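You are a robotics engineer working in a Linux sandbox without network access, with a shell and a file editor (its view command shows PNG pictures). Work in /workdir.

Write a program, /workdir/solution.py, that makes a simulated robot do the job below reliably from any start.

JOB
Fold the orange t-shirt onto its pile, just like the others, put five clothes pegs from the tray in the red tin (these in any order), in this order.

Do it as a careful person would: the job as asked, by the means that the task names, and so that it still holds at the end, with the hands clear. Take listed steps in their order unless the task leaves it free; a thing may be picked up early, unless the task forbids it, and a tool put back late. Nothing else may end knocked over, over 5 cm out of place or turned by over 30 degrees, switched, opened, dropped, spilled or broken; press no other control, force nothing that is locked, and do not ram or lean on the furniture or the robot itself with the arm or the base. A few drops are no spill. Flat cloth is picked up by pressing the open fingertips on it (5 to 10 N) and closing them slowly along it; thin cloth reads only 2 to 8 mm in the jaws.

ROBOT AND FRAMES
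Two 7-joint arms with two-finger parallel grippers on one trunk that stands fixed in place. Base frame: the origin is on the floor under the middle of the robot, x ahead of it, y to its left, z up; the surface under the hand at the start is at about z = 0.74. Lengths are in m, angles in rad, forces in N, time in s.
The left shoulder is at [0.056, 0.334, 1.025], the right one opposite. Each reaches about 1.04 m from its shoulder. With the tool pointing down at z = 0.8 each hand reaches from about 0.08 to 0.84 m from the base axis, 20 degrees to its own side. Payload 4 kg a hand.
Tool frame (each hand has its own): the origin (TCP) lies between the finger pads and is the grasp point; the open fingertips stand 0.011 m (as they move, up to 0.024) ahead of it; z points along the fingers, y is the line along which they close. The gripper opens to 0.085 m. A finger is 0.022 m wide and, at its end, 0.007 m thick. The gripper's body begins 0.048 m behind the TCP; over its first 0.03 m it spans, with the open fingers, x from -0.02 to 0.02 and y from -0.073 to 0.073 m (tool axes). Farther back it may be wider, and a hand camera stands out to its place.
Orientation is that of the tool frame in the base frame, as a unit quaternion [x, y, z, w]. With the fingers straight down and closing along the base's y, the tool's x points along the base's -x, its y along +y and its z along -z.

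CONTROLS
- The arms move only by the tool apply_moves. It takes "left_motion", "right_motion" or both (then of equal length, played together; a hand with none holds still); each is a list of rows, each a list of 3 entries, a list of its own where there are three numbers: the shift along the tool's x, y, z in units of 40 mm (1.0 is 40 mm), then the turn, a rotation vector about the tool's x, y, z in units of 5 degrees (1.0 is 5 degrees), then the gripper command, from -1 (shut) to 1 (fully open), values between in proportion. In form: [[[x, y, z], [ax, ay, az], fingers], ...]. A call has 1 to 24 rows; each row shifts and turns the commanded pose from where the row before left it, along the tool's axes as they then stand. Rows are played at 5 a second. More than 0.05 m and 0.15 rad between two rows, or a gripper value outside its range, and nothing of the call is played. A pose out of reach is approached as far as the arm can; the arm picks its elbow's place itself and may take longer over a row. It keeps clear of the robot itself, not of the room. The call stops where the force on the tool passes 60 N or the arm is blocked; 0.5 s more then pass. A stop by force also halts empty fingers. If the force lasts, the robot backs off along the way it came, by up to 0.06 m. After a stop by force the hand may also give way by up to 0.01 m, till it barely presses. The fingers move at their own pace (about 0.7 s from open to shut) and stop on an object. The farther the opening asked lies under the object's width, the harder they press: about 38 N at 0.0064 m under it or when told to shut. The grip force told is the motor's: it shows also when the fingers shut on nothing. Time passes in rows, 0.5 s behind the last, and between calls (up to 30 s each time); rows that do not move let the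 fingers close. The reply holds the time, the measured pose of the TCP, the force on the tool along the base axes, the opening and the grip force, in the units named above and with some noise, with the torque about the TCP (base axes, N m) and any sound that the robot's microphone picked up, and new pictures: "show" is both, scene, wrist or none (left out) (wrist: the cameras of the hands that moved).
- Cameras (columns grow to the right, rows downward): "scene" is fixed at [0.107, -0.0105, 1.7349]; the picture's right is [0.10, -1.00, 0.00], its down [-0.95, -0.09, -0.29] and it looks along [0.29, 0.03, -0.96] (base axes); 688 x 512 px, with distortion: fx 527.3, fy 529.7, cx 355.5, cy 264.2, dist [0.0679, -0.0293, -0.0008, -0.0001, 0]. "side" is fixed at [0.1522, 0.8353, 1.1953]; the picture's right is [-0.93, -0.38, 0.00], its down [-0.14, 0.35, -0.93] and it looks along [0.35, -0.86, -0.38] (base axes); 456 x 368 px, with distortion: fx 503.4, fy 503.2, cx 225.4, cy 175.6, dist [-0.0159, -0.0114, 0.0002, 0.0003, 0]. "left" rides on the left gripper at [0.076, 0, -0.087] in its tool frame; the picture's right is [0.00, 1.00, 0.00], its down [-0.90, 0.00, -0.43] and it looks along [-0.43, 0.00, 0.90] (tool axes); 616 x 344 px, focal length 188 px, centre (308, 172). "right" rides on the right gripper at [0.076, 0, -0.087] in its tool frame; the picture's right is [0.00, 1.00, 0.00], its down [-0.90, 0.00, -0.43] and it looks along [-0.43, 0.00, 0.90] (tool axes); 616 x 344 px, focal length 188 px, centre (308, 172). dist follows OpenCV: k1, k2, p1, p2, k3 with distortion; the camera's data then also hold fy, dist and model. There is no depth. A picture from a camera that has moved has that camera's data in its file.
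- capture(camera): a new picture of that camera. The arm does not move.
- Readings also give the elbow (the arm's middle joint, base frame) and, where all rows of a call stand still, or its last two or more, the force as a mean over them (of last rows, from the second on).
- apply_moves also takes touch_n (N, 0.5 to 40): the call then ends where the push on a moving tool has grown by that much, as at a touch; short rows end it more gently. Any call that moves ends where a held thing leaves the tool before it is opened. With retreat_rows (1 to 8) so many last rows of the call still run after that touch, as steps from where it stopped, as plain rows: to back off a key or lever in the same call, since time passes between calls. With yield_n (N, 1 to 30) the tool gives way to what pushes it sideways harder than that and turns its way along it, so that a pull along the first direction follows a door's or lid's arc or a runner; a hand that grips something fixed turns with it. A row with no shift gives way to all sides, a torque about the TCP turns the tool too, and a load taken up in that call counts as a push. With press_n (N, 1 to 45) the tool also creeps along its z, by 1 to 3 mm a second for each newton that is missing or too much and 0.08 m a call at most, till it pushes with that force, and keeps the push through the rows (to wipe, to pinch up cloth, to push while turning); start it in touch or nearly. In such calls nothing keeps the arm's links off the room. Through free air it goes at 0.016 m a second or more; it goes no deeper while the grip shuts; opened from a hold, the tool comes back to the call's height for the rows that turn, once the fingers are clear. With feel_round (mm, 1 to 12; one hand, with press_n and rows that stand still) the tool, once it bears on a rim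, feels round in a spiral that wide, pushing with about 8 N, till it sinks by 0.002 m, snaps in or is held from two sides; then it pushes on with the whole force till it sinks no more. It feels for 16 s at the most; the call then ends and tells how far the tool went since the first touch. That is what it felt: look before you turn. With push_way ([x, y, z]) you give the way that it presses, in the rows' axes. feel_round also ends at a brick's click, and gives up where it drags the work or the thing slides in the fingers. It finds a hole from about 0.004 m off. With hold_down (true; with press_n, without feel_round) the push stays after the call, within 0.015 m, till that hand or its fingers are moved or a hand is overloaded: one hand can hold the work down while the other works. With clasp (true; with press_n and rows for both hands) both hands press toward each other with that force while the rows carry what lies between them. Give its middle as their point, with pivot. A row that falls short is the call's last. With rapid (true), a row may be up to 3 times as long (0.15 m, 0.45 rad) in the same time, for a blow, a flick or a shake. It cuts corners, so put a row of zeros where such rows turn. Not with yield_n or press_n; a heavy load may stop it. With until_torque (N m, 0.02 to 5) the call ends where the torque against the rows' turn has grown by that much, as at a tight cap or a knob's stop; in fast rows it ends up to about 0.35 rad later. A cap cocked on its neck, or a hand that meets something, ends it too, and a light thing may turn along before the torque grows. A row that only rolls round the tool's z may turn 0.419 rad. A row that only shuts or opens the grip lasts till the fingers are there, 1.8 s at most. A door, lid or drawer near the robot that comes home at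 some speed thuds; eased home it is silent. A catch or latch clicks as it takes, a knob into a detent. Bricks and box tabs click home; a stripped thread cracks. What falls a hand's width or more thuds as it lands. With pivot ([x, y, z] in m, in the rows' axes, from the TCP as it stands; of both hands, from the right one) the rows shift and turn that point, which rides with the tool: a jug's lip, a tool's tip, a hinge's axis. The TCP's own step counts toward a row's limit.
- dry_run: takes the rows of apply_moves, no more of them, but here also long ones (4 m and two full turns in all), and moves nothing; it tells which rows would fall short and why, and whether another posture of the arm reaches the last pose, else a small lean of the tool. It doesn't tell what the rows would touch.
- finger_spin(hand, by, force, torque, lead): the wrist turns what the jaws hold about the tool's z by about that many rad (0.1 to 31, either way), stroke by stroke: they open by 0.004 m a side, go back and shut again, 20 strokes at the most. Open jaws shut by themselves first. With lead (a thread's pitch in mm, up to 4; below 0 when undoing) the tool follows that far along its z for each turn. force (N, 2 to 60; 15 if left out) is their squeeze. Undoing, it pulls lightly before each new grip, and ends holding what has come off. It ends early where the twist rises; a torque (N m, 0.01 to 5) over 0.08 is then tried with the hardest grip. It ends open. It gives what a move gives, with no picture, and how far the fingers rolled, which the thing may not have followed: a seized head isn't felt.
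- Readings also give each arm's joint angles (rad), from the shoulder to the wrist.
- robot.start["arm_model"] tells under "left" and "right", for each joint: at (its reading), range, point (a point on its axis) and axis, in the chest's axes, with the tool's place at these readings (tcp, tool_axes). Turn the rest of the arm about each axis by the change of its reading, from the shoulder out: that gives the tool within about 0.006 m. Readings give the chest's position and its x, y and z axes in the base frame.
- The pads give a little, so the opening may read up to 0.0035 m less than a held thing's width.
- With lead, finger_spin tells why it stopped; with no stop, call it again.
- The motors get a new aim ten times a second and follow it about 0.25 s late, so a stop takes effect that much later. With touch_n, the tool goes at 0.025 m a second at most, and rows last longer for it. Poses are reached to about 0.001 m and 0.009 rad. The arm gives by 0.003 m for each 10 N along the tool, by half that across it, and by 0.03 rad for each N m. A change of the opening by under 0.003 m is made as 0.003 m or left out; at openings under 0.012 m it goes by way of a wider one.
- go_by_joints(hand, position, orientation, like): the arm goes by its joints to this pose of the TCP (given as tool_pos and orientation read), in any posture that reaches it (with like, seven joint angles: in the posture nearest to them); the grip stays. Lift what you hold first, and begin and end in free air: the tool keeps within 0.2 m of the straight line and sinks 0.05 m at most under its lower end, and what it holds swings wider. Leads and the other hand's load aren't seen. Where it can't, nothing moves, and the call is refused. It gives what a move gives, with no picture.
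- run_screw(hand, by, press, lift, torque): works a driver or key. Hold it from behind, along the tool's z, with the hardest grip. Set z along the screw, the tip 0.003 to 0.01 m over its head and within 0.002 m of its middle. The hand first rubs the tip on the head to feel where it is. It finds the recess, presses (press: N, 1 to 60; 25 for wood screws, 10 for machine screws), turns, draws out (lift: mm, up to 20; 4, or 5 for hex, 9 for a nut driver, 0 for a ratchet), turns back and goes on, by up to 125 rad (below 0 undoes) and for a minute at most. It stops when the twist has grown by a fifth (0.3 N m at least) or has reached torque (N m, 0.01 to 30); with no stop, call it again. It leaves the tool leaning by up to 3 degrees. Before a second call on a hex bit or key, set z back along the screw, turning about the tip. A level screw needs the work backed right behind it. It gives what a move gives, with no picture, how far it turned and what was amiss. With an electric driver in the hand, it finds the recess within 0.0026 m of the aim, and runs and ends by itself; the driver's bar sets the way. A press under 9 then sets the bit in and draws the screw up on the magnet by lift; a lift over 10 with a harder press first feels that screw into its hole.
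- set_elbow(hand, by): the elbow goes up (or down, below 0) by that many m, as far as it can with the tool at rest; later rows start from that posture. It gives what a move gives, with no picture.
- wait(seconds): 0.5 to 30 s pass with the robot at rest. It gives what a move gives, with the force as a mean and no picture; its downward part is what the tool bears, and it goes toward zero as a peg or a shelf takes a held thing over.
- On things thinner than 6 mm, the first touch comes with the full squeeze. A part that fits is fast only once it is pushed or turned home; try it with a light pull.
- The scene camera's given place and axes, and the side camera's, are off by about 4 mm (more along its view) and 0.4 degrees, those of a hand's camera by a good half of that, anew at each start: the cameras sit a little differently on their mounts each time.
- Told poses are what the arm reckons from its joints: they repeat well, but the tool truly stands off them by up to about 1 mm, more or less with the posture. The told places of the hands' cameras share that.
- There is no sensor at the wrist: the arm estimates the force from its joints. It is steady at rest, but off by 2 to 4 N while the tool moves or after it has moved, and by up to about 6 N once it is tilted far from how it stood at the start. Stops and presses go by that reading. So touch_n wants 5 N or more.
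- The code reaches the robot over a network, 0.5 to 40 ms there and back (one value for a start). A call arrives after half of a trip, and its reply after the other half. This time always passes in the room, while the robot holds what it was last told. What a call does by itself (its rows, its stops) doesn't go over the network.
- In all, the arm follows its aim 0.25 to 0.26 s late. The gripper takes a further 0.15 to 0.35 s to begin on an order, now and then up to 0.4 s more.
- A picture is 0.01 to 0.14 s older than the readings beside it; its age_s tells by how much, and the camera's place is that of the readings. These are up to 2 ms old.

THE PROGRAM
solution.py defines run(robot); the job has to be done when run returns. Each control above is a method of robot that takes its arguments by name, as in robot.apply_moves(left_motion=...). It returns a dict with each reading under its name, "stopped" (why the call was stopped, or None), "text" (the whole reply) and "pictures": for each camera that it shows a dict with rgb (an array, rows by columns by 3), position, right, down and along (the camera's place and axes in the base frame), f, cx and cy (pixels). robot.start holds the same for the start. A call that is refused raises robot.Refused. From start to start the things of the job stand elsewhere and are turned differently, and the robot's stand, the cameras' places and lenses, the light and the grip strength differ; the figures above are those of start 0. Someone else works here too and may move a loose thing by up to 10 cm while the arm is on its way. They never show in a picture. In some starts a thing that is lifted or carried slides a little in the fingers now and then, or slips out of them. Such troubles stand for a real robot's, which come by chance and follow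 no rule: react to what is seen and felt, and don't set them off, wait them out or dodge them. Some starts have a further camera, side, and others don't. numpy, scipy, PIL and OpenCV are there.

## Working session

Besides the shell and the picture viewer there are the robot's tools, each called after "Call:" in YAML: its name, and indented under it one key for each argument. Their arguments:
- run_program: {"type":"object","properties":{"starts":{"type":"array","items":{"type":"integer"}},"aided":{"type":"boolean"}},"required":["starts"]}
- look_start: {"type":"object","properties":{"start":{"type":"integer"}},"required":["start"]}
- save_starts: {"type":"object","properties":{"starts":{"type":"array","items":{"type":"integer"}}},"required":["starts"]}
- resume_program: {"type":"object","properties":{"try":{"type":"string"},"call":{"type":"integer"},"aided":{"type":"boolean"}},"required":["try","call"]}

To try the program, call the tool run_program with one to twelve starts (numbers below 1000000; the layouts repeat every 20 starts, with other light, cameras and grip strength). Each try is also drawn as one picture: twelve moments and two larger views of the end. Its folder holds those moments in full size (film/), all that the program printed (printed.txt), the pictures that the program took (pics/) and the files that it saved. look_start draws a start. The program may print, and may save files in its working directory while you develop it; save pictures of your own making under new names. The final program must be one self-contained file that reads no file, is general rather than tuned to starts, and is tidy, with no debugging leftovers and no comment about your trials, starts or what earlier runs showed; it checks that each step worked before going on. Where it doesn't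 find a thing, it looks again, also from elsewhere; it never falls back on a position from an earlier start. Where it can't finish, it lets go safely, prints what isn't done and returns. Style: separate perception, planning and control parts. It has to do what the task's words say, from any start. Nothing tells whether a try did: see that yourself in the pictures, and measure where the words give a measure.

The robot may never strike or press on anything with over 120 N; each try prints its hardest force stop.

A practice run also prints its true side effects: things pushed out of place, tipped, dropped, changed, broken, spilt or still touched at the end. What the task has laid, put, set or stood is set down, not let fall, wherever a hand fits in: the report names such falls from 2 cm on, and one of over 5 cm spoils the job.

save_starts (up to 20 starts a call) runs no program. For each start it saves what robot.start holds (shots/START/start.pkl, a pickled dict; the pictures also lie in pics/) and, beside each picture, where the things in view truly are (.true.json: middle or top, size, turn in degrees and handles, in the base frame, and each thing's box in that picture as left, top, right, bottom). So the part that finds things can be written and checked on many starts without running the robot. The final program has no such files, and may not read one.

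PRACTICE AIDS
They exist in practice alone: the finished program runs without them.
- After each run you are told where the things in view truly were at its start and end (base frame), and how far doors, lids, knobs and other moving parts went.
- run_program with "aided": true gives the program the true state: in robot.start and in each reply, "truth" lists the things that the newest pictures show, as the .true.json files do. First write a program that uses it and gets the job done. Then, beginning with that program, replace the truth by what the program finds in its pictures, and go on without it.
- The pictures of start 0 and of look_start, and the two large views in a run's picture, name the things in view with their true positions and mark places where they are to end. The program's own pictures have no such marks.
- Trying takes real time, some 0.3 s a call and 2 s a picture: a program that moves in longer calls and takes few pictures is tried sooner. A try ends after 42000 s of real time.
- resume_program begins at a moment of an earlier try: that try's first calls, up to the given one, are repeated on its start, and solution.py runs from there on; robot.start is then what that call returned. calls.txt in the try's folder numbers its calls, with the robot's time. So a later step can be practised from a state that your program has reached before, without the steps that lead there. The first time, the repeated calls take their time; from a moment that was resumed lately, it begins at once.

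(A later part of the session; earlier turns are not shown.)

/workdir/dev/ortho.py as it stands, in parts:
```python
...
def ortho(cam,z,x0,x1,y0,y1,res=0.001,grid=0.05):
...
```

```bash
cd /workdir; ls runs; for f in runs/00[5-9]*/printed.txt runs/01*/printed.txt; do echo $f; grep -E "wall|real=|refused|^\[|reach" $f | cut -c1-200; grep folded $f | tail -2 | cut -c40-140; done
```

```text
002_start8
003_start8
004_start8
005_start0
005_start10
005_start14
005_start17
005_start18
005_start19
005_start3
005_start6
runs/005_start0/printed.txt
wall 1798624700.0733016
joints t=6.8 real=15 stop=None | l p=[0.5255, 0.3553, 0.9904] F=[-0.4, 1.5, 1.1] w=0.0852 g=0 | r p=[0.4994, -0.4504, 1.1501] F=[0.6, -0.4, -1.6] w=0.0852 g=0
[-0.26  0.15  0.07  1.39 -0.1   1.35  0.35] [-0.264, 0.154, 0.079, 1.389, -0.101, 1.354, 0.347]
joints t=16.1 real=37 stop=None | l p=[0.5005, 0.2001, 1.1503] F=[0.0, 1.7, 1.7] w=0.0852 g=0 | r p=[0.4994, -0.4502, 1.15] F=[-0.1, -0.7, -1.2] w=0.0852 g=0
[ 0.28  0.17 -0.08  1.38  0.11  1.35 -0.37] [0.265, 0.168, -0.099, 1.374, 0.113, 1.356, -0.374]
 t=17.9 real=46 stop=None | l p=[0.5501, 0.1994, 0.9799] F=[-0.1, 1.4, 1.5] w=0.0852 g=0 | r p=[0.4503, -0.6205, 1.0502] F=[1.0, -0.4, 0.3] w=0.0852 g=0
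wall 1798624747.4914265
t', 'centre': [0.473, -0.662, 0.769], 'size': [0.286, 0.372, 0.02], 'yaw': -87.0, 'tilt': 0, 'foot_to
t', 'centre': [0.467, -0.668, 0.75], 'size': [0.286, 0.372, 0.02], 'yaw': -89.0, 'tilt': 0, 'foot_top
runs/005_start10/printed.txt
wall 1798624698.7570374
joints t=6.8 real=14 stop=None | l p=[0.4275, 0.3366, 1.0801] F=[-0.7, -0.1, 0.5] w=0.0852 g=0 | r p=[0.4998, -0.4499, 1.1503] F=[-0.1, 2.8, 1.2] w=0.0852 g=0
[-0.26  0.15  0.07  1.39 -0.1   1.35  0.35] [-0.241, 0.155, 0.103, 1.388, -0.105, 1.356, 0.351]
joints t=15.4 real=34 stop=None | l p=[0.5005, 0.1998, 1.1497] F=[-1.1, -0.1, -0.4] w=0.0852 g=0 | r p=[0.4998, -0.4498, 1.1498] F=[-1.8, 1.6, 0.3] w=0.0852 g=0
[ 0.28  0.17 -0.08  1.38  0.11  1.35 -0.37] [0.333, 0.166, -0.017, 1.377, 0.099, 1.354, -0.358]
 t=17.5 real=43 stop=None | l p=[0.5494, 0.1996, 0.9805] F=[0.7, 0.8, -1.6] w=0.0852 g=0 | r p=[0.4502, -0.6204, 1.05] F=[-0.8, 2.0, 0.0] w=0.0852 g=0
wall 1798624742.9741259
t', 'centre': [0.413, -0.602, 0.769], 'size': [0.286, 0.372, 0.02], 'yaw': -89.0, 'tilt': 0, 'foot_to
t', 'centre': [0.407, -0.608, 0.75], 'size': [0.286, 0.372, 0.02], 'yaw': -92.0, 'tilt': 0, 'foot_top
runs/005_start14/printed.txt
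wall 1798624700.230781
joints t=7.0 real=15 stop=None | l p=[0.4913, 0.2325, 1.0159] F=[-1.0, 2.2, -0.9] w=0.0853 g=0 | r p=[0.5, -0.4499, 1.1502] F=[1.4, -0.2, 1.8] w=0.0853 g=0
[-0.26  0.15  0.07  1.39 -0.1   1.35  0.35] [-0.297, 0.155, 0.035, 1.389, -0.093, 1.351, 0.342]
joints t=16.6 real=37 stop=None | l p=[0.5001, 0.1994, 1.15] F=[1.0, 1.8, 0.8] w=0.0853 g=0 | r p=[0.4999, -0.4498, 1.1501] F=[1.2, -1.0, 1.8] w=0.0853 g=0
[ 0.28  0.17 -0.08  1.38  0.11  1.35 -0.37] [0.278, 0.168, -0.084, 1.375, 0.108, 1.356, -0.367]
 t=19.1 real=49 stop=None | l p=[0.5497, 0.2005, 0.9799] F=[-0.8, 3.0, -1.0] w=0.0853 g=0 | r p=[0.4499, -0.6195, 1.0498] F=[1.0, 0.4, 0.6] w=0.0853 g=0
wall 1798624750.655198
t', 'centre': [0.548, -0.688, 0.769], 'size': [0.286, 0.372, 0.02], 'yaw': -80.0, 'tilt': 0, 'foot_to
t', 'centre': [0.544, -0.695, 0.75], 'size': [0.286, 0.372, 0.02], 'yaw': -83.0, 'tilt': 0, 'foot_top
runs/005_start17/printed.txt
wall 1798624744.1636624
joints t=6.8 real=20 stop=None | l p=[0.4812, 0.2521, 1.0451] F=[0.5, 0.6, -0.1] w=0.0852 g=0 | r p=[0.4996, -0.4497, 1.1501] F=[-0.8, -0.9, 0.1] w=0.0852 g=0
[-0.26  0.15  0.07  1.39 -0.1   1.35  0.35] [-0.29, 0.152, 0.042, 1.395, -0.093, 1.347, 0.34]
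joints t=16.0 real=40 stop=None | l p=[0.5003, 0.1998, 1.1497] F=[-0.8, -0.3, -1.8] w=0.0852 g=0 | r p=[0.4999, -0.4498, 1.1499] F=[-2.3, -0.7, -0.1] w=0.0852 g=0
[ 0.28  0.17 -0.08  1.38  0.11  1.35 -0.37] [0.251, 0.169, -0.113, 1.375, 0.112, 1.354, -0.372]
 t=17.9 real=49 stop=None | l p=[0.5493, 0.2006, 0.9801] F=[0.5, -0.7, -1.8] w=0.0852 g=0 | r p=[0.4495, -0.6203, 1.0493] F=[-1.2, -1.1, 0.6] w=0.0852 g=0
wall 1798624794.2379844
t', 'centre': [0.503, -0.753, 0.769], 'size': [0.286, 0.372, 0.02], 'yaw': -83.0, 'tilt': 0, 'foot_to
t', 'centre': [0.498, -0.76, 0.75], 'size': [0.286, 0.372, 0.02], 'yaw': -85.0, 'tilt': 0, 'foot_top_
runs/005_start18/printed.txt
wall 1798624699.9105408
joints t=6.8 real=14 stop=None | l p=[0.4979, 0.2933, 0.9872] F=[0.1, 0.2, -0.2] w=0.0851 g=0 | r p=[0.5005, -0.45, 1.1502] F=[2.0, -0.8, 0.3] w=0.0851 g=0
[-0.26  0.15  0.07  1.39 -0.1   1.35  0.35] [-0.232, 0.155, 0.113, 1.388, -0.106, 1.354, 0.351]
joints t=15.7 real=34 stop=None | l p=[0.5, 0.2006, 1.1503] F=[-0.6, 0.6, -1.4] w=0.0851 g=0 | r p=[0.5004, -0.45, 1.15] F=[0.2, -0.8, -0.5] w=0.0851 g=0
[ 0.28  0.17 -0.08  1.38  0.11  1.35 -0.37] [0.258, 0.168, -0.11, 1.374, 0.117, 1.358, -0.372]
 t=17.5 real=42 stop=None | l p=[0.55, 0.1993, 0.9793] F=[-1.0, 1.7, 0.6] w=0.0851 g=0 | r p=[0.4495, -0.6206, 1.0495] F=[-0.5, -2.1, 0.4] w=0.0851 g=0
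wall 1798624743.4206204
t', 'centre': [0.507, -0.592, 0.769], 'size': [0.286, 0.372, 0.02], 'yaw': -89.0, 'tilt': 0, 'foot_to
t', 'centre': [0.502, -0.598, 0.75], 'size': [0.286, 0.372, 0.02], 'yaw': -92.0, 'tilt': 0, 'foot_top
runs/005_start19/printed.txt
wall 1798624732.7921572
joints t=6.9 real=17 stop=None | l p=[0.4614, 0.2874, 1.0746] F=[-0.4, 0.0, 0.5] w=0.0850 g=0 | r p=[0.4999, -0.4503, 1.1503] F=[-0.9, 3.5, -0.9] w=0.0850 g=0
[-0.26  0.15  0.07  1.39 -0.1   1.35  0.35] [-0.213, 0.154, 0.138, 1.389, -0.11, 1.356, 0.358]
joints t=15.1 real=39 stop=None | l p=[0.4998, 0.2004, 1.15] F=[-0.6, 0.0, 1.2] w=0.0850 g=0 | r p=[0.5001, -0.4499, 1.1501] F=[0.4, 0.9, -1.0] w=0.0850 g=0
[ 0.28  0.17 -0.08  1.38  0.11  1.35 -0.37] [0.288, 0.162, -0.07, 1.381, 0.106, 1.351, -0.367]
 t=16.9 real=46 stop=None | l p=[0.5495, 0.1998, 0.9797] F=[-1.7, 0.0, 2.1] w=0.0850 g=0 | r p=[0.4496, -0.6203, 1.0496] F=[-1.0, 1.5, -0.1] w=0.0850 g=0
wall 1798624780.7374575
t', 'centre': [0.52, -0.666, 0.769], 'size': [0.286, 0.372, 0.02], 'yaw': -91.0, 'tilt': 0, 'foot_top
t', 'centre': [0.514, -0.671, 0.75], 'size': [0.286, 0.372, 0.02], 'yaw': -94.0, 'tilt': 0, 'foot_top
runs/005_start3/printed.txt
wall 1798624700.275908
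joints t=6.7 real=13 stop=None | l p=[0.5051, 0.2008, 0.9826] F=[0.0, -0.4, -0.4] w=0.0853 g=0 | r p=[0.5, -0.45, 1.1498] F=[-0.1, 0.4, -0.1] w=0.0853 g=0
[-0.26  0.15  0.07  1.39 -0.1   1.35  0.35] [-0.276, 0.157, 0.059, 1.388, -0.096, 1.354, 0.34]
joints t=15.7 real=34 stop=None | l p=[0.5002, 0.1996, 1.1499] F=[0.1, 0.4, -0.5] w=0.0853 g=0 | r p=[0.5, -0.4499, 1.1497] F=[0.3, 0.6, 0.1] w=0.0853 g=0
[ 0.28  0.17 -0.08  1.38  0.11  1.35 -0.37] [0.223, 0.171, -0.152, 1.37, 0.124, 1.36, -0.38]
 t=18.2 real=43 stop=None | l p=[0.5495, 0.2, 0.98] F=[0.0, 0.0, 0.2] w=0.0853 g=0 | r p=[0.4504, -0.6194, 1.0508] F=[0.9, -0.3, 0.3] w=0.0853 g=0
wall 1798624744.4032729
t', 'centre': [0.536, -0.751, 0.769], 'size': [0.286, 0.372, 0.02], 'yaw': -85.0, 'tilt': 0, 'foot_to
t', 'centre': [0.531, -0.758, 0.75], 'size': [0.286, 0.372, 0.02], 'yaw': -88.0, 'tilt': 0, 'foot_top
runs/005_start6/printed.txt
wall 1798624700.3409667
joints t=6.5 real=13 stop=None | l p=[0.502, 0.3758, 0.9787] F=[0.6, -0.2, 0.1] w=0.0853 g=0 | r p=[0.4997, -0.4505, 1.1497] F=[1.7, -0.1, 0.8] w=0.0853 g=0
[-0.26  0.15  0.07  1.39 -0.1   1.35  0.35] [-0.251, 0.154, 0.093, 1.391, -0.103, 1.353, 0.354]
joints t=13.6 real=28 stop=None | l p=[0.4997, 0.1997, 1.1498] F=[1.0, 1.6, 0.8] w=0.0853 g=0 | r p=[0.4998, -0.4503, 1.1497] F=[1.2, 0.1, 1.7] w=0.0853 g=0
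[ 0.28  0.17 -0.08  1.38  0.11  1.35 -0.37] [0.319, 0.166, -0.031, 1.377, 0.096, 1.356, -0.356]
 t=16.2 real=37 stop=None | l p=[0.5506, 0.1999, 0.9804] F=[-0.2, 0.2, -1.5] w=0.0853 g=0 | r p=[0.4503, -0.6185, 1.0503] F=[0.3, -1.6, 0.0] w=0.0853 g=0
wall 1798624738.3866382
t', 'centre': [0.561, -0.604, 0.769], 'size': [0.286, 0.372, 0.02], 'yaw': -75.0, 'tilt': 0, 'foot_to
t', 'centre': [0.558, -0.611, 0.75], 'size': [0.286, 0.372, 0.02], 'yaw': -78.0, 'tilt': 0, 'foot_top
runs/01*/printed.txtgrep: runs/01*/printed.txt: No such file or directory
grep: runs/01*/printed.txt: No such file or directory
```

```bash
cd /workdir; cat > dev/jit.py <<'E'
"""Tiny compiler: a Python subset -> x86-64 AVX2. Floats are 4-lane doubles (scalars broadcast).
Argument annotations: 'V' (n,4) float64, 'F' float64 array, 'I' int64 array, 'i' int, 'f' float."""
import ast, inspect, ctypes, mmap, struct, textwrap, numpy as np
IR=[0,1,2,6,7,8,9,10,11]; RBX=3
class C:
    def __init__(s,fn):
        s.t=ast.parse(textwrap.dedent(inspect.getsource(fn))).body[0]; s.b=bytearray(); s.slots={}; s.ty={}; s.consts={}
        s.fix=[]; s.lab={}; s.n=0; s.loops=[]; s.args=[(a.arg,a.annotation.value) for a in s.t.args.args]
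        for a,t in s.args: s.slot(a); s.ty[a]=t
        s.b+=b'\x53\x48\x89\xfb'; s.block(s.t.body); s.ret()
        for p,l in s.fix: s.b[p:p+4]=struct.pack('<i',s.lab[l]-p-4)
        s.m=mmap.mmap(-1,len(s.b),prot=7); s.m.write(s.b)
        s.f=ctypes.CFUNCTYPE(ctypes.c_int64,ctypes.c_void_p)(ctypes.addressof(ctypes.c_char.from_buffer(s.m)))
        raw=np.zeros(4*len(s.slots)+8); o=(-raw.ctypes.data%32)//8; s.fr=raw[o:o+4*len(s.slots)].reshape(-1,4); s.fi=s.fr.view('i8')
        for v,k in s.consts.items(): s.fr[s.slots[k]//32]=v
    def __call__(s,*a):
        for i,((n,t),v) in enumerate(zip(s.args,a)):
            if t=='f': s.fr[i]=v
            elif t=='i': s.fi[i,0]=v
            else:
                assert v.flags.c_contiguous and v.dtype==(np.int64 if t=='I' else np.float64),n
                s.fi[i,0]=v.ctypes.data
        return s.f(s.fr.ctypes.data)
    def ret(s): s.b+=b'\xc5\xf8\x77\x5b\xc3'
    def slot(s,n): return ('m',RBX,s.slots.setdefault(n,32*len(s.slots)))
    def const(s,v): return s.slot(s.consts.setdefault(v,'#%r'%(v,)))
    def modrm(s,r,m):
        if isinstance(m,int): return bytes([0xc0|(r&7)<<3|m&7]),m>>3
        return bytes([0x80|(r&7)<<3|m[1]&7])+struct.pack('<i',m[2]),m[1]>>3
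    def I(s,op,r,m,tail=b''):
        e,B=s.modrm(r,m); s.b+=bytes([0x48|(r>>3)<<2|B])+op+e+tail
    def V(s,op,r,v,m,mp=1,W=0,L=1,pp=1,tail=b''):
        e,B=s.modrm(r,m); s.b+=bytes([0xc4,(~(r>>3)&1)<<7|0x40|(~B&1)<<5|mp,W<<7|(~v&15)<<3|L<<2|pp,op])+e+tail
    def new(s): s.n+=1; return s.n
    def jmp(s,l,cc=None): s.b+=(b'\xe9' if cc is None else bytes([15,0x80|cc])); s.fix.append((len(s.b),l)); s.b+=bytes(4)
    def put(s,l): s.lab[l]=len(s.b)
    def isint(s,e):
        if isinstance(e,ast.Constant): return isinstance(e.value,int)
        if isinstance(e,ast.Name): return s.ty[e.id]=='i'
        if isinstance(e,ast.Subscript): return s.ty[e.value.id]=='I'
        if isinstance(e,ast.BinOp): return s.isint(e.left) and s.isint(e.right)
        if isinstance(e,ast.UnaryOp): return s.isint(e.operand)
        return isinstance(e,ast.Call) and e.func.id=='floor'
    def addr(s,e,d,k):
        s.ie(e.slice,d,k); r=IR[d]; s.I(b'\xc1',4,r,bytes([5 if s.ty[e.value.id]=='V' else 3])); s.I(b'\x03',r,s.slot(e.value.id)); return ('m',r,0)
    def ie(s,e,d,k):
        r=IR[d]; assert s.isint(e),ast.unparse(e)
        if isinstance(e,ast.Constant): s.I(b'\xc7',0,r,struct.pack('<i',e.value))
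        elif isinstance(e,ast.Name): s.I(b'\x8b',r,s.slot(e.id))
        elif isinstance(e,ast.Subscript): s.I(b'\x8b',r,s.addr(e,d,k))
        elif isinstance(e,ast.UnaryOp): s.ie(e.operand,d,k); s.I(b'\xf7',3,r)
        elif isinstance(e,ast.Call):
            s.fe(e.args[0],d,k); s.V(9,k,0,k,mp=3,tail=b'\x09'); s.V(0x2c,r,0,k,W=1,L=0,pp=3)
        else:
            s.ie(e.left,d,k); s.ie(e.right,d+1,k)
            s.I({ast.Add:b'\x03',ast.Sub:b'\x2b',ast.Mult:b'\x0f\xaf',ast.BitAnd:b'\x23'}[type(e.op)],r,IR[d+1])
    def opnd(s,e,d,k):
        if isinstance(e,ast.Constant): return s.const(float(e.value))
        if isinstance(e,ast.Name): assert s.ty[e.id]=='f',e.id; return s.slot(e.id)
        s.fe(e,d,k); return k
    def perm(s,r,m,i): s.V(1,r,0,m,mp=3,W=1,tail=bytes([i]))
    def fe(s,e,d,k):
        if isinstance(e,(ast.Constant,ast.Name)): s.V(0x10,k,0,s.opnd(e,d,k))
        elif isinstance(e,ast.Subscript):
            t=s.ty[e.value.id]; a=s.addr(e,d,k); assert t!='I'
            s.V(0x10,k,0,a) if t=='V' else s.V(0x19,k,0,a,mp=2)
        elif isinstance(e,ast.Attribute): s.perm(k,s.opnd(e.value,d,k),'xyz'.index(e.attr)*0x55)
        elif isinstance(e,ast.UnaryOp): s.fe(e.operand,d,k); s.V(0x59,k,k,s.const(-1.))
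        elif isinstance(e,ast.BinOp):
            s.fe(e.left,d,k); s.V({ast.Add:0x58,ast.Sub:0x5c,ast.Mult:0x59,ast.Div:0x5e}[type(e.op)],k,k,s.opnd(e.right,d,k+1))
        else:
            f=e.func.id; a=e.args
            if f=='vec': return s.V(0x10,k,0,s.const(tuple(float(ast.literal_eval(x)) for x in a)+(0.,)))
            s.fe(a[0],d,k)
            if f=='sqrt': s.V(0x51,k,0,k)
            elif f in('min','max'): s.V(0x5d if f=='min' else 0x5f,k,k,s.opnd(a[1],d,k+1))
            elif f=='abs': s.V(0x59,k+1,k,s.const(-1.)); s.V(0x5f,k,k,k+1)
            elif f=='dot':
                s.V(0x59,k,k,s.opnd(a[1],d,k+1)); s.V(5,k+1,0,k,mp=3,tail=b'\x05'); s.V(0x58,k,k,k+1); s.perm(k+1,k,0x4e); s.V(0x58,k,k,k+1)
            elif f=='cross':
                s.fe(a[1],d,k+1); s.perm(k+2,k+1,0xc9); s.V(0x59,k+2,k+2,k); s.perm(k,k,0xc9); s.V(0x59,k,k,k+1); s.V(0x5c,k,k+2,k); s.perm(k,k,0xc9)
            else: raise SyntaxError(f)
    def cond(s,e,no):
        if isinstance(e,ast.BoolOp):
            if isinstance(e.op,ast.And):
                for v in e.values: s.cond(v,no)
            else:
                yes=s.new()
                for v in e.values[:-1]: n=s.new(); s.cond(v,n); s.jmp(yes); s.put(n)
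                s.cond(e.values[-1],no); s.put(yes)
            return
        a,b,op=e.left,e.comparators[0],type(e.ops[0])
        if s.isint(a) and s.isint(b):
            s.ie(a,0,0); s.ie(b,1,0); s.I(b'\x3b',0,1); cc={ast.Lt:13,ast.GtE:12,ast.Gt:14,ast.LtE:15,ast.Eq:5,ast.NotEq:4}[op]
        else:
            s.fe(a,0,0); s.V(0x2e,0,0,s.opnd(b,0,1),L=0); cc={ast.Lt:3,ast.GtE:2,ast.Gt:6,ast.LtE:7}[op]
        s.jmp(no,cc)
    def assign(s,t,v):
        if isinstance(t,ast.Name):
            if s.ty.setdefault(t.id,'i' if s.isint(v) else 'f')=='i': s.ie(v,0,0); s.I(b'\x89',0,s.slot(t.id))
            else: s.fe(v,0,0); s.V(0x11,0,0,s.slot(t.id))
        elif s.ty[t.value.id]=='I': s.ie(v,0,0); s.I(b'\x89',0,s.addr(t,1,0))
        else:
            s.fe(v,0,0); a=s.addr(t,0,1); s.V(0x11,0,0,a) if s.ty[t.value.id]=='V' else s.V(0x11,0,0,a,L=0,pp=3)
    def block(s,B):
        for t in B:
            if isinstance(t,ast.Assign): s.assign(t.targets[0],t.value)
            elif isinstance(t,ast.AugAssign): s.assign(t.target,ast.BinOp(t.target,t.op,t.value))
            elif isinstance(t,ast.If):
                no,end=s.new(),s.new(); s.cond(t.test,no); s.block(t.body)
                if t.orelse: s.jmp(end)
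                s.put(no); s.block(t.orelse); s.put(end)
            elif isinstance(t,(ast.For,ast.While)):
                top,nx,end=s.new(),s.new(),s.new(); F=isinstance(t,ast.For)
                if F: a=t.iter.args; s.assign(t.target,a[0] if len(a)>1 else ast.Constant(0))
                s.put(top); s.cond(ast.Compare(t.target,[ast.Lt()],[a[-1]]) if F else t.test,end)
                s.loops.append((nx,end)); s.block(t.body); s.loops.pop(); s.put(nx)
                if F: s.I(b'\xff',0,s.slot(t.target.id))
                s.jmp(top); s.put(end)
            elif isinstance(t,ast.Continue): s.jmp(s.loops[-1][0])
            elif isinstance(t,ast.Break): s.jmp(s.loops[-1][1])
            elif isinstance(t,ast.Return): s.ie(t.value,0,0); s.ret()
            else: raise SyntaxError(ast.unparse(t))
jit=C
E
cat > dev/cloth.py <<'E'
import numpy as np, cv2, copy, sys
sys.path.insert(0,'/workdir/dev')
from jit import jit
from scipy.spatial import Delaunay
from scipy.spatial.transform import Rotation as Rot
@jit
def broad(X:'V',X0:'V',T:'I',n:'i',m:'i',head:'I',nxt:'I',cen:'V',rad:'F',cell:'f',reach:'f',P:'I',cap:'i',skip:'f'):
    for i in range(32768): head[i]=-1
    for t in range(m):
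        c=(X[T[3*t]]+X[T[3*t+1]]+X[T[3*t+2]])/3.; cen[t]=c; g=c/cell
        h=(floor(g.x)&63)*512+(floor(g.y)&63)*8+(floor(g.z)&7); nxt[t]=head[h]; head[h]=t
    k=0
    for i in range(n):
        p=X[i]; g=p/cell; a=floor(g.x); b=floor(g.y); e=floor(g.z)
        for ia in range(a-1,a+2):
            for ib in range(b-1,b+2):
                for ie in range(e-1,e+2):
                    t=head[(ia&63)*512+(ib&63)*8+(ie&7)]
                    while t>=0:
                        d=p-cen[t]; r=rad[t]+reach
                        if dot(d,d)<r*r and k<cap:
                            d0=X0[i]-(X0[T[3*t]]+X0[T[3*t+1]]+X0[T[3*t+2]])/3.
                            if dot(d0,d0)>skip*skip:
                                nn=cross(X[T[3*t+1]]-X[T[3*t]],X[T[3*t+2]]-X[T[3*t]]); q=dot(nn,d)
                                if q*q<reach*reach*dot(nn,nn):
                                    P[2*k]=i; P[2*k+1]=t; k+=1
                        t=nxt[t]
    return k
@jit
def narrow(X:'V',T:'I',P:'I',n:'i',reach:'f',CI:'I',CB:'F',CN:'V',cap:'i',side:'F',cen:'V',rad:'F',m:'i',nrm:'V'):
    for t in range(m):
        a=X[T[3*t]]; b=X[T[3*t+1]]; c=X[T[3*t+2]]; cen[t]=(a+b+c)/3.
        nn=cross(b-a,c-a); nrm[t]=nn/sqrt(dot(nn,nn)+1e-30)
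    k=0
    for j in range(n):
        i=P[2*j]; t=P[2*j+1]; p=X[i]; d=p-cen[t]; nn=nrm[t]; q=dot(d,nn)
        if abs(q)>reach or dot(d,d)-q*q>(rad[t]+.002)*(rad[t]+.002):
            side[j]=0.
            continue
        a=X[T[3*t]]; e1=X[T[3*t+1]]-a; e2=X[T[3*t+2]]-a; d=p-a
        a11=dot(e1,e1); a12=dot(e1,e2); a22=dot(e2,e2); b1=dot(d,e1); b2=dot(d,e2); det=1./(a11*a22-a12*a12+1e-30)
        u=(a22*b1-a12*b2)*det; v=(a11*b2-a12*b1)*det; w=1.-u-v
        if min(u,min(v,w))<-.12 or k>=cap:
            side[j]=0.
            continue
        sg=side[j]
        if abs(sg)<.5:
            sg=1.
            if q<0.: sg=-1.
        side[j]=sg
        u=max(u,0.); v=max(v,0.); w=max(w,0.); z=1./(u+v+w)
        CI[4*k]=i; CI[4*k+1]=T[3*t]; CI[4*k+2]=T[3*t+1]; CI[4*k+3]=T[3*t+2]
        CB[3*k]=w*z; CB[3*k+1]=u*z; CB[3*k+2]=v*z; CN[k]=nn*sg; k+=1
    return k
@jit
def steps(X:'V',Xp:'V',Vv:'V',A:'V',W:'F',n:'i',E:'I',L:'F',ne:'i',H:'I',K:'F',nh:'i',CI:'I',CB:'F',CN:'V',nc:'i',
          ns:'i',dt:'f',al:'f',alc:'f',th:'f',mu:'f',muc:'f',damp:'f',visc:'f',box:'V',mup:'f',edge:'f',Lp:'V'):
    for i in range(n): A[i]=vec(0,0,0)
    for h in range(nh):
        a=H[4*h]; b=H[4*h+1]; c=H[4*h+2]; d=H[4*h+3]; ka=K[4*h]; kb=K[4*h+1]; kc=K[4*h+2]; kd=K[4*h+3]
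        s=X[a]*ka+X[b]*kb+X[c]*kc+X[d]*kd+(Vv[a]*ka+Vv[b]*kb+Vv[c]*kc+Vv[d]*kd)*visc
        A[a]-=s*ka; A[b]-=s*kb; A[c]-=s*kc; A[d]-=s*kd
    for it in range(ns):
        for i in range(n):
            v=Vv[i]
            if W[i]>0.: v=v*(1.-damp*dt)+(A[i]*W[i]+vec(0,0,-9.81))*dt
            Xp[i]=X[i]; X[i]+=v*dt
        for e in range(ne):
            a=E[2*e]; b=E[2*e+1]; p=X[a]-X[b]; l=sqrt(dot(p,p)+1e-20); g=l-L[e]; wa=W[a]; wb=W[b]
            q=al+(alc-al)*min(1.,max(0.,-g*1e9))
            p=p*((g+.5*dot(p-Xp[a]+Xp[b],p)/l)/(l*(1.5*(wa+wb)+q))); X[a]-=p*wa; X[b]+=p*wb
        for k in range(nc):
            i=CI[4*k]; a=CI[4*k+1]; b=CI[4*k+2]; c=CI[4*k+3]; ka=CB[3*k]; kb=CB[3*k+1]; kc=CB[3*k+2]; nn=CN[k]
            p=X[i]-X[a]*ka-X[b]*kb-X[c]*kc; g=th-dot(p,nn)
            if g>0.:
                g=min(g,.0002)*.5
                ws=W[i]+W[a]*ka*ka+W[b]*kb*kb+W[c]*kc*kc+1e-9
                p=p-Xp[i]+Xp[a]*ka+Xp[b]*kb+Xp[c]*kc; p=p-nn*dot(p,nn); l=sqrt(dot(p,p)+1e-30)
                p=(nn*g-p*min(1.,muc*g/l))/ws
                X[i]+=p*W[i]; X[a]-=p*(W[a]*ka); X[b]-=p*(W[b]*kb); X[c]-=p*(W[c]*kc)
        for i in range(n):
            x=X[i]
            if W[i]>0.:
                for o in range(2):
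                    p=x-box[5*o]; lx=dot(p,box[5*o+1])*vec(1,0,0)+dot(p,box[5*o+2])*vec(0,1,0)+p*vec(0,0,1)
                    p=lx-max(min(lx,box[5*o+3]),-box[5*o+3]); l=dot(p,p); r=box[5*o+4].x
                    if l<r*r:
                        l=sqrt(l+1e-30); nn=(p.x*box[5*o+1]+p.y*box[5*o+2]+p*vec(0,0,1))/l; g=min(r-l,.0003)
                        p=x-Xp[i]; p=p-nn*dot(p,nn); l=sqrt(dot(p,p)+1e-30)
                        x=x+nn*g-p*min(1.,box[5*o+4].y*g/l)
                X[i]=x
            Vv[i]=(x-Xp[i])/dt
    return 0
HALF=[(0,0),(0,.249),(.413,.249),(.395,.295),(.53,.377),(.642,.21),(.685,.09),(.70,.077),(.685,.045),(.68,0)]
OUT=np.array(HALF+[(u,-v) for u,v in HALF[-2:0:-1]])
def v4(a): return np.ascontiguousarray(np.c_[a,np.zeros(len(a))])
class Cloth:
    def __init__(s,xh=.233,yc=-.1,h=.015,D=2e-5,mu=.6,muc=.5,rho=.35,k=200,kc=40,th=.0035,damp=1.5,pile=(.446,-.543,3),mup=None):
        s.__dict__.update(locals()); del s.__dict__['s']
        B=np.vstack([np.linspace(a,b,max(1,int(round(np.linalg.norm(b-a)/h))),endpoint=False) for a,b in zip(OUT,np.roll(OUT,-1,0))])
        poly=OUT.astype('f4'); inside=lambda p:cv2.pointPolygonTest(poly,(float(p[0]),float(p[1])),True)
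        G=[((i+.5*(j%2))*h,j*h*.866) for j in range(-50,51) for i in range(90)]
        U=np.vstack([B,[p for p in G if inside(p)>.55*h]]); T=Delaunay(U).simplices
        cr=lambda a,b:a[...,0]*b[...,1]-a[...,1]*b[...,0]
        ar=cr(U[T[:,1]]-U[T[:,0]],U[T[:,2]]-U[T[:,0]])/2; ok=np.array([inside(U[t].mean(0))>1e-4 for t in T])&(abs(ar)>1e-7); T=T[ok]; ar=abs(ar[ok])
        s.U=U; s.T=np.ascontiguousarray(T,'i8'); s.nb=len(B); n=len(U)
        m=np.zeros(n); np.add.at(m,T.ravel(),np.repeat(ar,3)/3*rho); m=np.maximum(m,.6*np.median(m)); s.W0=1/m; s.W=s.W0.copy()
        ed={}
        for t in T:
            for i in range(3): ed.setdefault(tuple(sorted((t[i],t[(i+1)%3]))),[]).append(t[(i+2)%3])
        E=np.array(list(ed)); E=E[np.random.RandomState(0).permutation(len(E))]; s.E=np.ascontiguousarray(E,'i8'); s.L=np.linalg.norm(U[E[:,0]]-U[E[:,1]],axis=1)
        H=[];K=[]; cot=lambda a,b:a@b/abs(cr(a,b))
        for (a,b),o in ed.items():
            if len(o)<2: continue
            c,d=o; e0=U[b]-U[a]; c01,c02,c03,c04=cot(e0,U[c]-U[a]),cot(e0,U[d]-U[a]),cot(-e0,U[c]-U[b]),cot(-e0,U[d]-U[b])
            A=(abs(cr(e0,U[c]-U[a]))+abs(cr(e0,U[d]-U[a])))/2
            kk=np.array([c03+c04,c01+c02,-c01-c03,-c02-c04])*np.sqrt(1/A); kk*=min(1,4/h/np.linalg.norm(kk))
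            H.append((a,b,c,d)); K.append(kk*np.sqrt(D))
        s.H=np.array(H,'i8'); s.K=np.array(K)
        s.X0=v4(np.c_[U,np.zeros(n)]); s.X=v4(np.c_[U[:,0]+xh,U[:,1]+yc,np.full(n,.742)]); s.V=s.X*0
        s.rad=np.linalg.norm(U[T]-U[T].mean(1)[:,None],axis=2).max(1)
        s.set_pile(pile,mup); s.grips={}; s.t=0; s.Xb=None; s.np=0; s.P=np.zeros(0,'i8'); s.side=np.zeros(0); s.frames=[]
    def set_pile(s,pile,mup=None):
        s.pile=pile; a=np.radians(pile[2])
        s.box=v4(np.array([[s.xh+1.,0,.6],[1,0,0],[0,1,0],[1.015,2,.12],[.022,s.mu,0],
            [pile[0],pile[1],.7],[np.cos(a),np.sin(a),0],[-np.sin(a),np.cos(a),0],[.165,.125,.064],[.017,mup or s.mu,0]]))
    def copy(s): c=copy.deepcopy(s); c.frames=[]; return c
    _b={}
    def advance(s,T):
        b=Cloth._b; n=len(s.X); m=len(s.T); cap=200000
        if b.get('n')!=n: b.update(n=n,head=np.zeros(32768,'i8'),nxt=np.zeros(m,'i8'),cen=np.zeros((m,4)),nrm=np.zeros((m,4)),P=np.zeros(2*cap,'i8'),CI=np.zeros(4*cap,'i8'),CB=np.zeros(3*cap),CN=np.zeros((cap,4)),Xp=s.X*0,A=s.X*0)
        dt=.0005; ns=3; mar=.006
        for _ in range(int(round(T/dt/ns))):
            if s.Xb is None or np.abs(s.X-s.Xb).max()>mar*.6:
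                k=broad(s.X,s.X0,s.T,n,m,b['head'],b['nxt'],b['cen'],s.rad,s.h*.8+s.th+mar,s.th+mar,b['P'],cap,1.2*s.h)
                P=b['P'][:2*k].copy(); side=np.zeros(k); live=s.side!=0
                if live.any() and k:
                    _,i,j=np.intersect1d((s.P[::2]*m+s.P[1::2])[live],P[::2]*m+P[1::2],return_indices=True); side[j]=s.side[live][i]
                s.P,s.side,s.np,s.Xb=P,side,k,s.X.copy()
            nc=narrow(s.X,s.T,s.P,s.np,s.th+.001,b['CI'],b['CB'],b['CN'],cap,s.side,b['cen'],s.rad,m,b['nrm'])
            steps(s.X,b['Xp'],s.V,b['A'],s.W,n,s.E,s.L,len(s.E),s.H,s.K,len(s.H),b['CI'],b['CB'],b['CN'],nc,ns,dt,1/s.k/dt**2,1/s.kc/dt**2,s.th,s.mu,s.muc,s.damp,.0015,s.box,0.,0.,s.X)
        s.t+=T
    def at(s,u,v): return s.X[np.argmin(np.linalg.norm(s.U-[u,v],axis=1)),:3].copy()
    def grab(s,name,xy,r=.014,idx=None,squash=1.):
        if idx is None: idx=np.nonzero(np.linalg.norm(s.X[:,:2]-np.array(xy)[:2],axis=1)<r)[0]
        p=np.r_[xy[:2],s.X[idx,2].mean()]; s.grips[name]=[idx,s.X[idx,:3]-p,p,np.eye(3)]; s.W[idx]=0; return p
    def drop(s,*names):
        for n in names or list(s.grips): i=s.grips.pop(n)[0]; s.W[i]=s.W0[i]
    def move(s,ways,speed=.15,T=None):
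        """ways {name:[(pos, R or None),...]}"""
        for i in range(len(next(iter(ways.values())))):
            seg={}
            for h,w in ways.items():
                p,R=(w[i] if isinstance(w[i],tuple) else (w[i],None)); g=s.grips[h]
                seg[h]=(g[2],np.array(p,float),g[3],Rot.from_matrix((g[3] if R is None else R)@g[3].T).as_rotvec())
            t=T or max(max(np.linalg.norm(b-a)/speed,np.linalg.norm(r)/(5*speed)) for a,b,_,r in seg.values()); n=max(1,int(round(t/.03)))
            for k in range(1,n+1):
                for h,(a,b,R,r) in seg.items():
                    g=s.grips[h]; g[2]=a+(b-a)*k/n; g[3]=Rot.from_rotvec(r*k/n).as_matrix()@R
                    s.V[g[0],:3]=(g[2]+g[1]@g[3].T-s.X[g[0],:3])/.03
                s.advance(.03)
        for g in s.grips.values(): s.V[g[0]]=0
    def draw(s,az=0,el=90,size=300,span=.9,ctr=None,label=''):
        X=s.X[:,:3]; ctr=(X.min(0)+X.max(0))/2 if ctr is None else np.array(ctr); a,e=np.radians([az,el])
        f=np.array([np.cos(a)*np.cos(e),np.sin(a)*np.cos(e),-np.sin(e)]); r=np.array([np.sin(a),-np.cos(a),0]); d=np.cross(f,r)
        pr=lambda P:np.round((np.stack([(P-ctr)@r,(P-ctr)@d],-1)/span+.5)*size*16).astype('i4')
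        im=np.full((size,size,3),(120,90,70),'u1'); c,ax,ay=s.box[5,:3],s.box[6,:3],s.box[7,:3]
        cs=pr(np.array([c+ax*i*.18+ay*j*.14+[0,0,.08] for i,j in((1,1),(1,-1),(-1,-1),(-1,1))])); cv2.fillConvexPoly(im,cs,(90,150,90),16,4)
        Tr=X[s.T]; N=np.cross(Tr[:,1]-Tr[:,0],Tr[:,2]-Tr[:,0]); N/=np.linalg.norm(N,axis=1)[:,None]+1e-12; back=N@f<0
        li=-f+.8*r*.7-.5*d; li/=np.linalg.norm(li); sh=.3+.7*np.clip(np.where(back,1,-1)*(N@li),0,1)
        Uc=s.U[s.T].mean(1); col=np.where(back[:,None],[120,220,250],[50,130,255]).astype(float)
        col[(s.T<s.nb).sum(1)>=2]*=.7; col[np.hypot(Uc[:,0]-.72,Uc[:,1])<.095]*=[1,.5,.9]
        P=pr(Tr)
        for t in np.argsort(-(Tr.mean(1)@f)): cv2.fillConvexPoly(im,P[t],(col[t]*sh[t]*1.15).clip(0,255).tolist(),8,4)
        if el>80: cv2.polylines(im,[cs],True,(0,255,0),1,16,4)
        for g in s.grips.values(): cv2.circle(im,tuple(pr(g[2]).tolist()),48,(0,0,0),-1,16,4)
        cv2.putText(im,label,(3,12),0,.4,(255,255,255)); return im
    def shot(s,label='',**k): s.frames.append(s.draw(label=label,**k))
def sheet(frames,nc=6,name='/tmp/a.png'):
    fr=list(frames)+[frames[0]*0]*(-len(frames)%nc); cv2.imwrite(name,np.vstack([np.hstack(fr[i:i+nc]) for i in range(0,len(fr),nc)]))
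E
cat > dev/c1.py <<'E'
from cloth import *
import time
fr=[]
for D,mu in ((5e-6,.6),(2e-5,.6),(6e-5,.6),(2e-5,.3)):
    c=Cloth(D=D,mu=mu); t=time.time()
    p=c.grab('l',np.array([.55,.13]))
    c.move({'l':[[.55,.122,.785]]},.1); c.move({'l':[[.55,.03,.84]]},.1); c.shot(ctr=[.6,-.1,.75]); c.shot(az=70,el=25,span=.7)
    c.move({'l':[[.55,-.026,.81]]},.1); c.drop(); c.advance(.6); c.shot(ctr=[.6,-.1,.75],label=f'{D} {mu}')
    print(len(c.X),c.t,time.time()-t,[c.at(*q).round(3)[:2] for q in ((0,-.249),(0,.249),(.549,.362),(.549,-.362),(.68,0))])
    fr+=c.frames
sheet(fr)
E
cd dev; python3 c1.py; echo "real: [0.242, -0.33] [0.314, 0.15] [0.666, 0.176] [0.768, -0.446] [0.906,-0.086]"
python3 -c "
from ortho import *
import pickle
a=[ortho(pickle.load(open('../runs/004_start8/snap_%s.pkl'%n,'rb'))['scene'],.742,.15,1.05,-.55,.35,.002,0) for n in ('02_arc','04_rel')]
b=cv2.imread('/tmp/a.png'); a=np.hstack(a); cv2.imwrite('/tmp/a.png',np.vstack([b,np.pad(a,((0,0),(0,b.shape[1]-a.shape[1]),(0,0)))]))"
```

```text
1926 2.7600000000000007 1.5369417667388916 [array([ 0.233, -0.349]), array([0.296, 0.141]), array([0.671, 0.179]), array([ 0.772, -0.464]), array([ 0.912, -0.099])]
1926 2.7600000000000007 1.4454381465911865 [array([ 0.233, -0.349]), array([0.293, 0.14 ]), array([0.669, 0.182]), array([ 0.772, -0.464]), array([ 0.913, -0.099])]
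1926 2.7600000000000007 1.4180316925048828 [array([ 0.233, -0.349]), array([0.295, 0.14 ]), array([0.671, 0.181]), array([ 0.772, -0.464]), array([ 0.913, -0.099])]
1926 2.7600000000000007 1.4722065925598145 [array([ 0.233, -0.349]), array([0.291, 0.141]), array([0.67 , 0.182]), array([ 0.772, -0.464]), array([ 0.912, -0.099])]
real: [0.242, -0.33] [0.314, 0.15] [0.666, 0.176] [0.768, -0.446] [0.906,-0.086]
```

View /tmp/a.png

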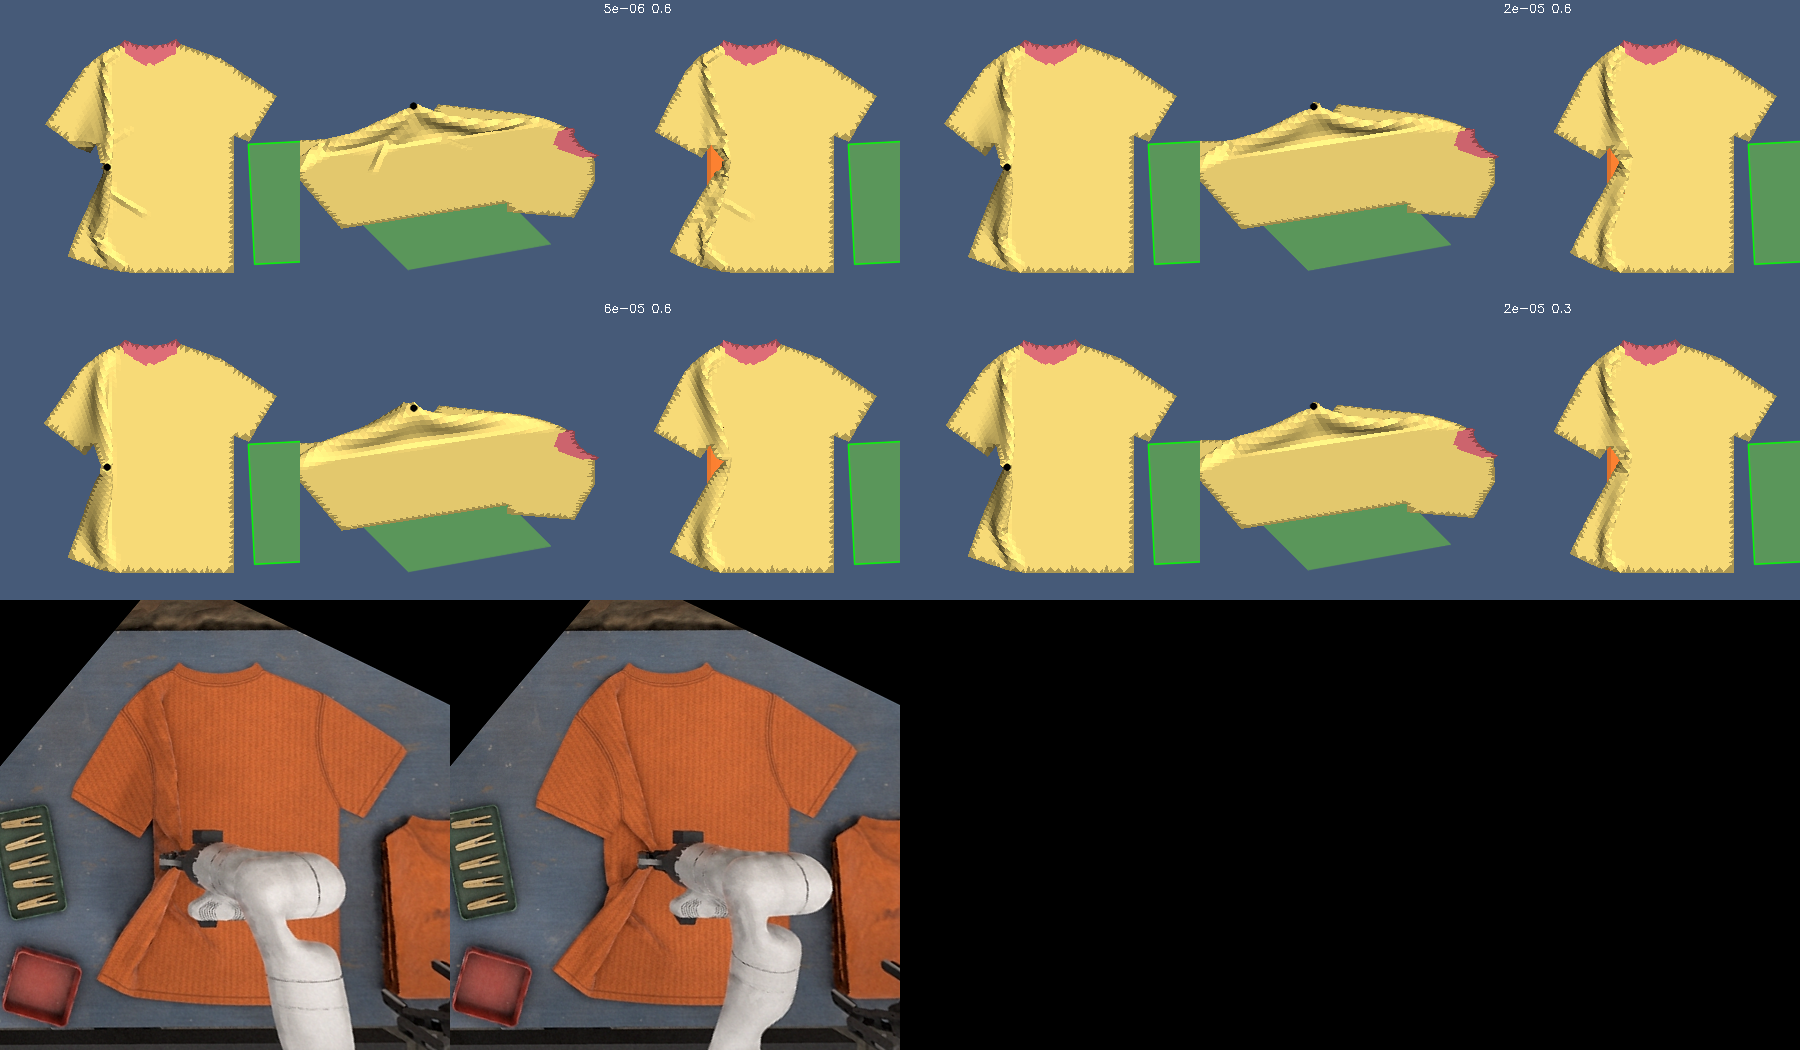

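```bash
cd /workdir/dev; cat > c2.py <<'E'
from cloth import *
import time,pickle
def rx(a): return Rot.from_rotvec([a,0,0]).as_matrix()
def ry(a): return Rot.from_rotvec([0,a,0]).as_matrix()
def rz(a): return Rot.from_rotvec([0,0,a]).as_matrix()
def side(c,sg,hw=.135,hk=.75,endz=.02,n=8,turn=1.5,speed=.15):
    ways={}
    for h,(u,v) in (('n',(.015,.235)),('f',(.52,.355))):
        p=c.grab(h,np.array([c.xh+u,c.yc+sg*v])); r=v-hw; w=[]
        for k in range(1,n+1):
            a=np.pi*k/n
            w.append(([p[0],c.yc+sg*(hw+r*np.cos(a)),.742+hk*r*np.sin(a)+endz*k/n],rx(sg*turn*k/n)))
        ways[h]=w
    c.move({h:w[:n//2] for h,w in ways.items()},speed); c.shot(az=30,el=30)
    c.move({h:w[n//2:] for h,w in ways.items()},speed); c.drop(); c.advance(.4); c.shot()
def half(c,hk=.75,n=8,turn=1.5,v=.115,u=.645,uf=.35,endz=.03):
    ways={}
    for h,sg in (('l',1),('r',-1)):
        p=c.grab(h,np.array([c.xh+u,c.yc+sg*v])); r=u-uf; w=[]
        for k in range(1,n+1):
            a=np.pi*k/n
            w.append(([c.xh+uf+r*np.cos(a),p[1],.745+hk*r*np.sin(a)+endz*k/n],ry(-turn*k/n)))
        ways[h]=w
    c.move({h:w[:n//2] for h,w in ways.items()}); c.shot(az=50,el=30)
    c.move({h:w[n//2:] for h,w in ways.items()}); c.drop(); c.advance(.4); c.shot(span=.6)
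if __name__=='__main__':
  fr=[]
  for D,hk in ((5e-6,.8),(2e-5,.8),(1e-5,.5)):
    c=Cloth(D=D,xh=.233,yc=-.2,pile=(.473,-.662,3)); t=time.time()
    side(c,1,hk=hk); side(c,-1,hk=hk); pickle.dump(c.copy(),open(f'strip_{D}.pkl','wb')); half(c,hk=hk); pickle.dump(c.copy(),open(f'packet_{D}.pkl','wb'))
    print(c.t,time.time()-t,np.ptp(c.X,axis=0)); fr+=c.frames
  sheet(fr)
E
python3 c2.py
```

```text
15.089999999999886 22.90224838256836 [0.33555296 0.28510161 0.05850673 0.        ]
15.059999999999887 14.270593643188477 [0.35703977 0.26900552 0.03560604 0.        ]
13.13999999999992 18.082842350006104 [0.32776416 0.29202496 0.05593068 0.        ]
```

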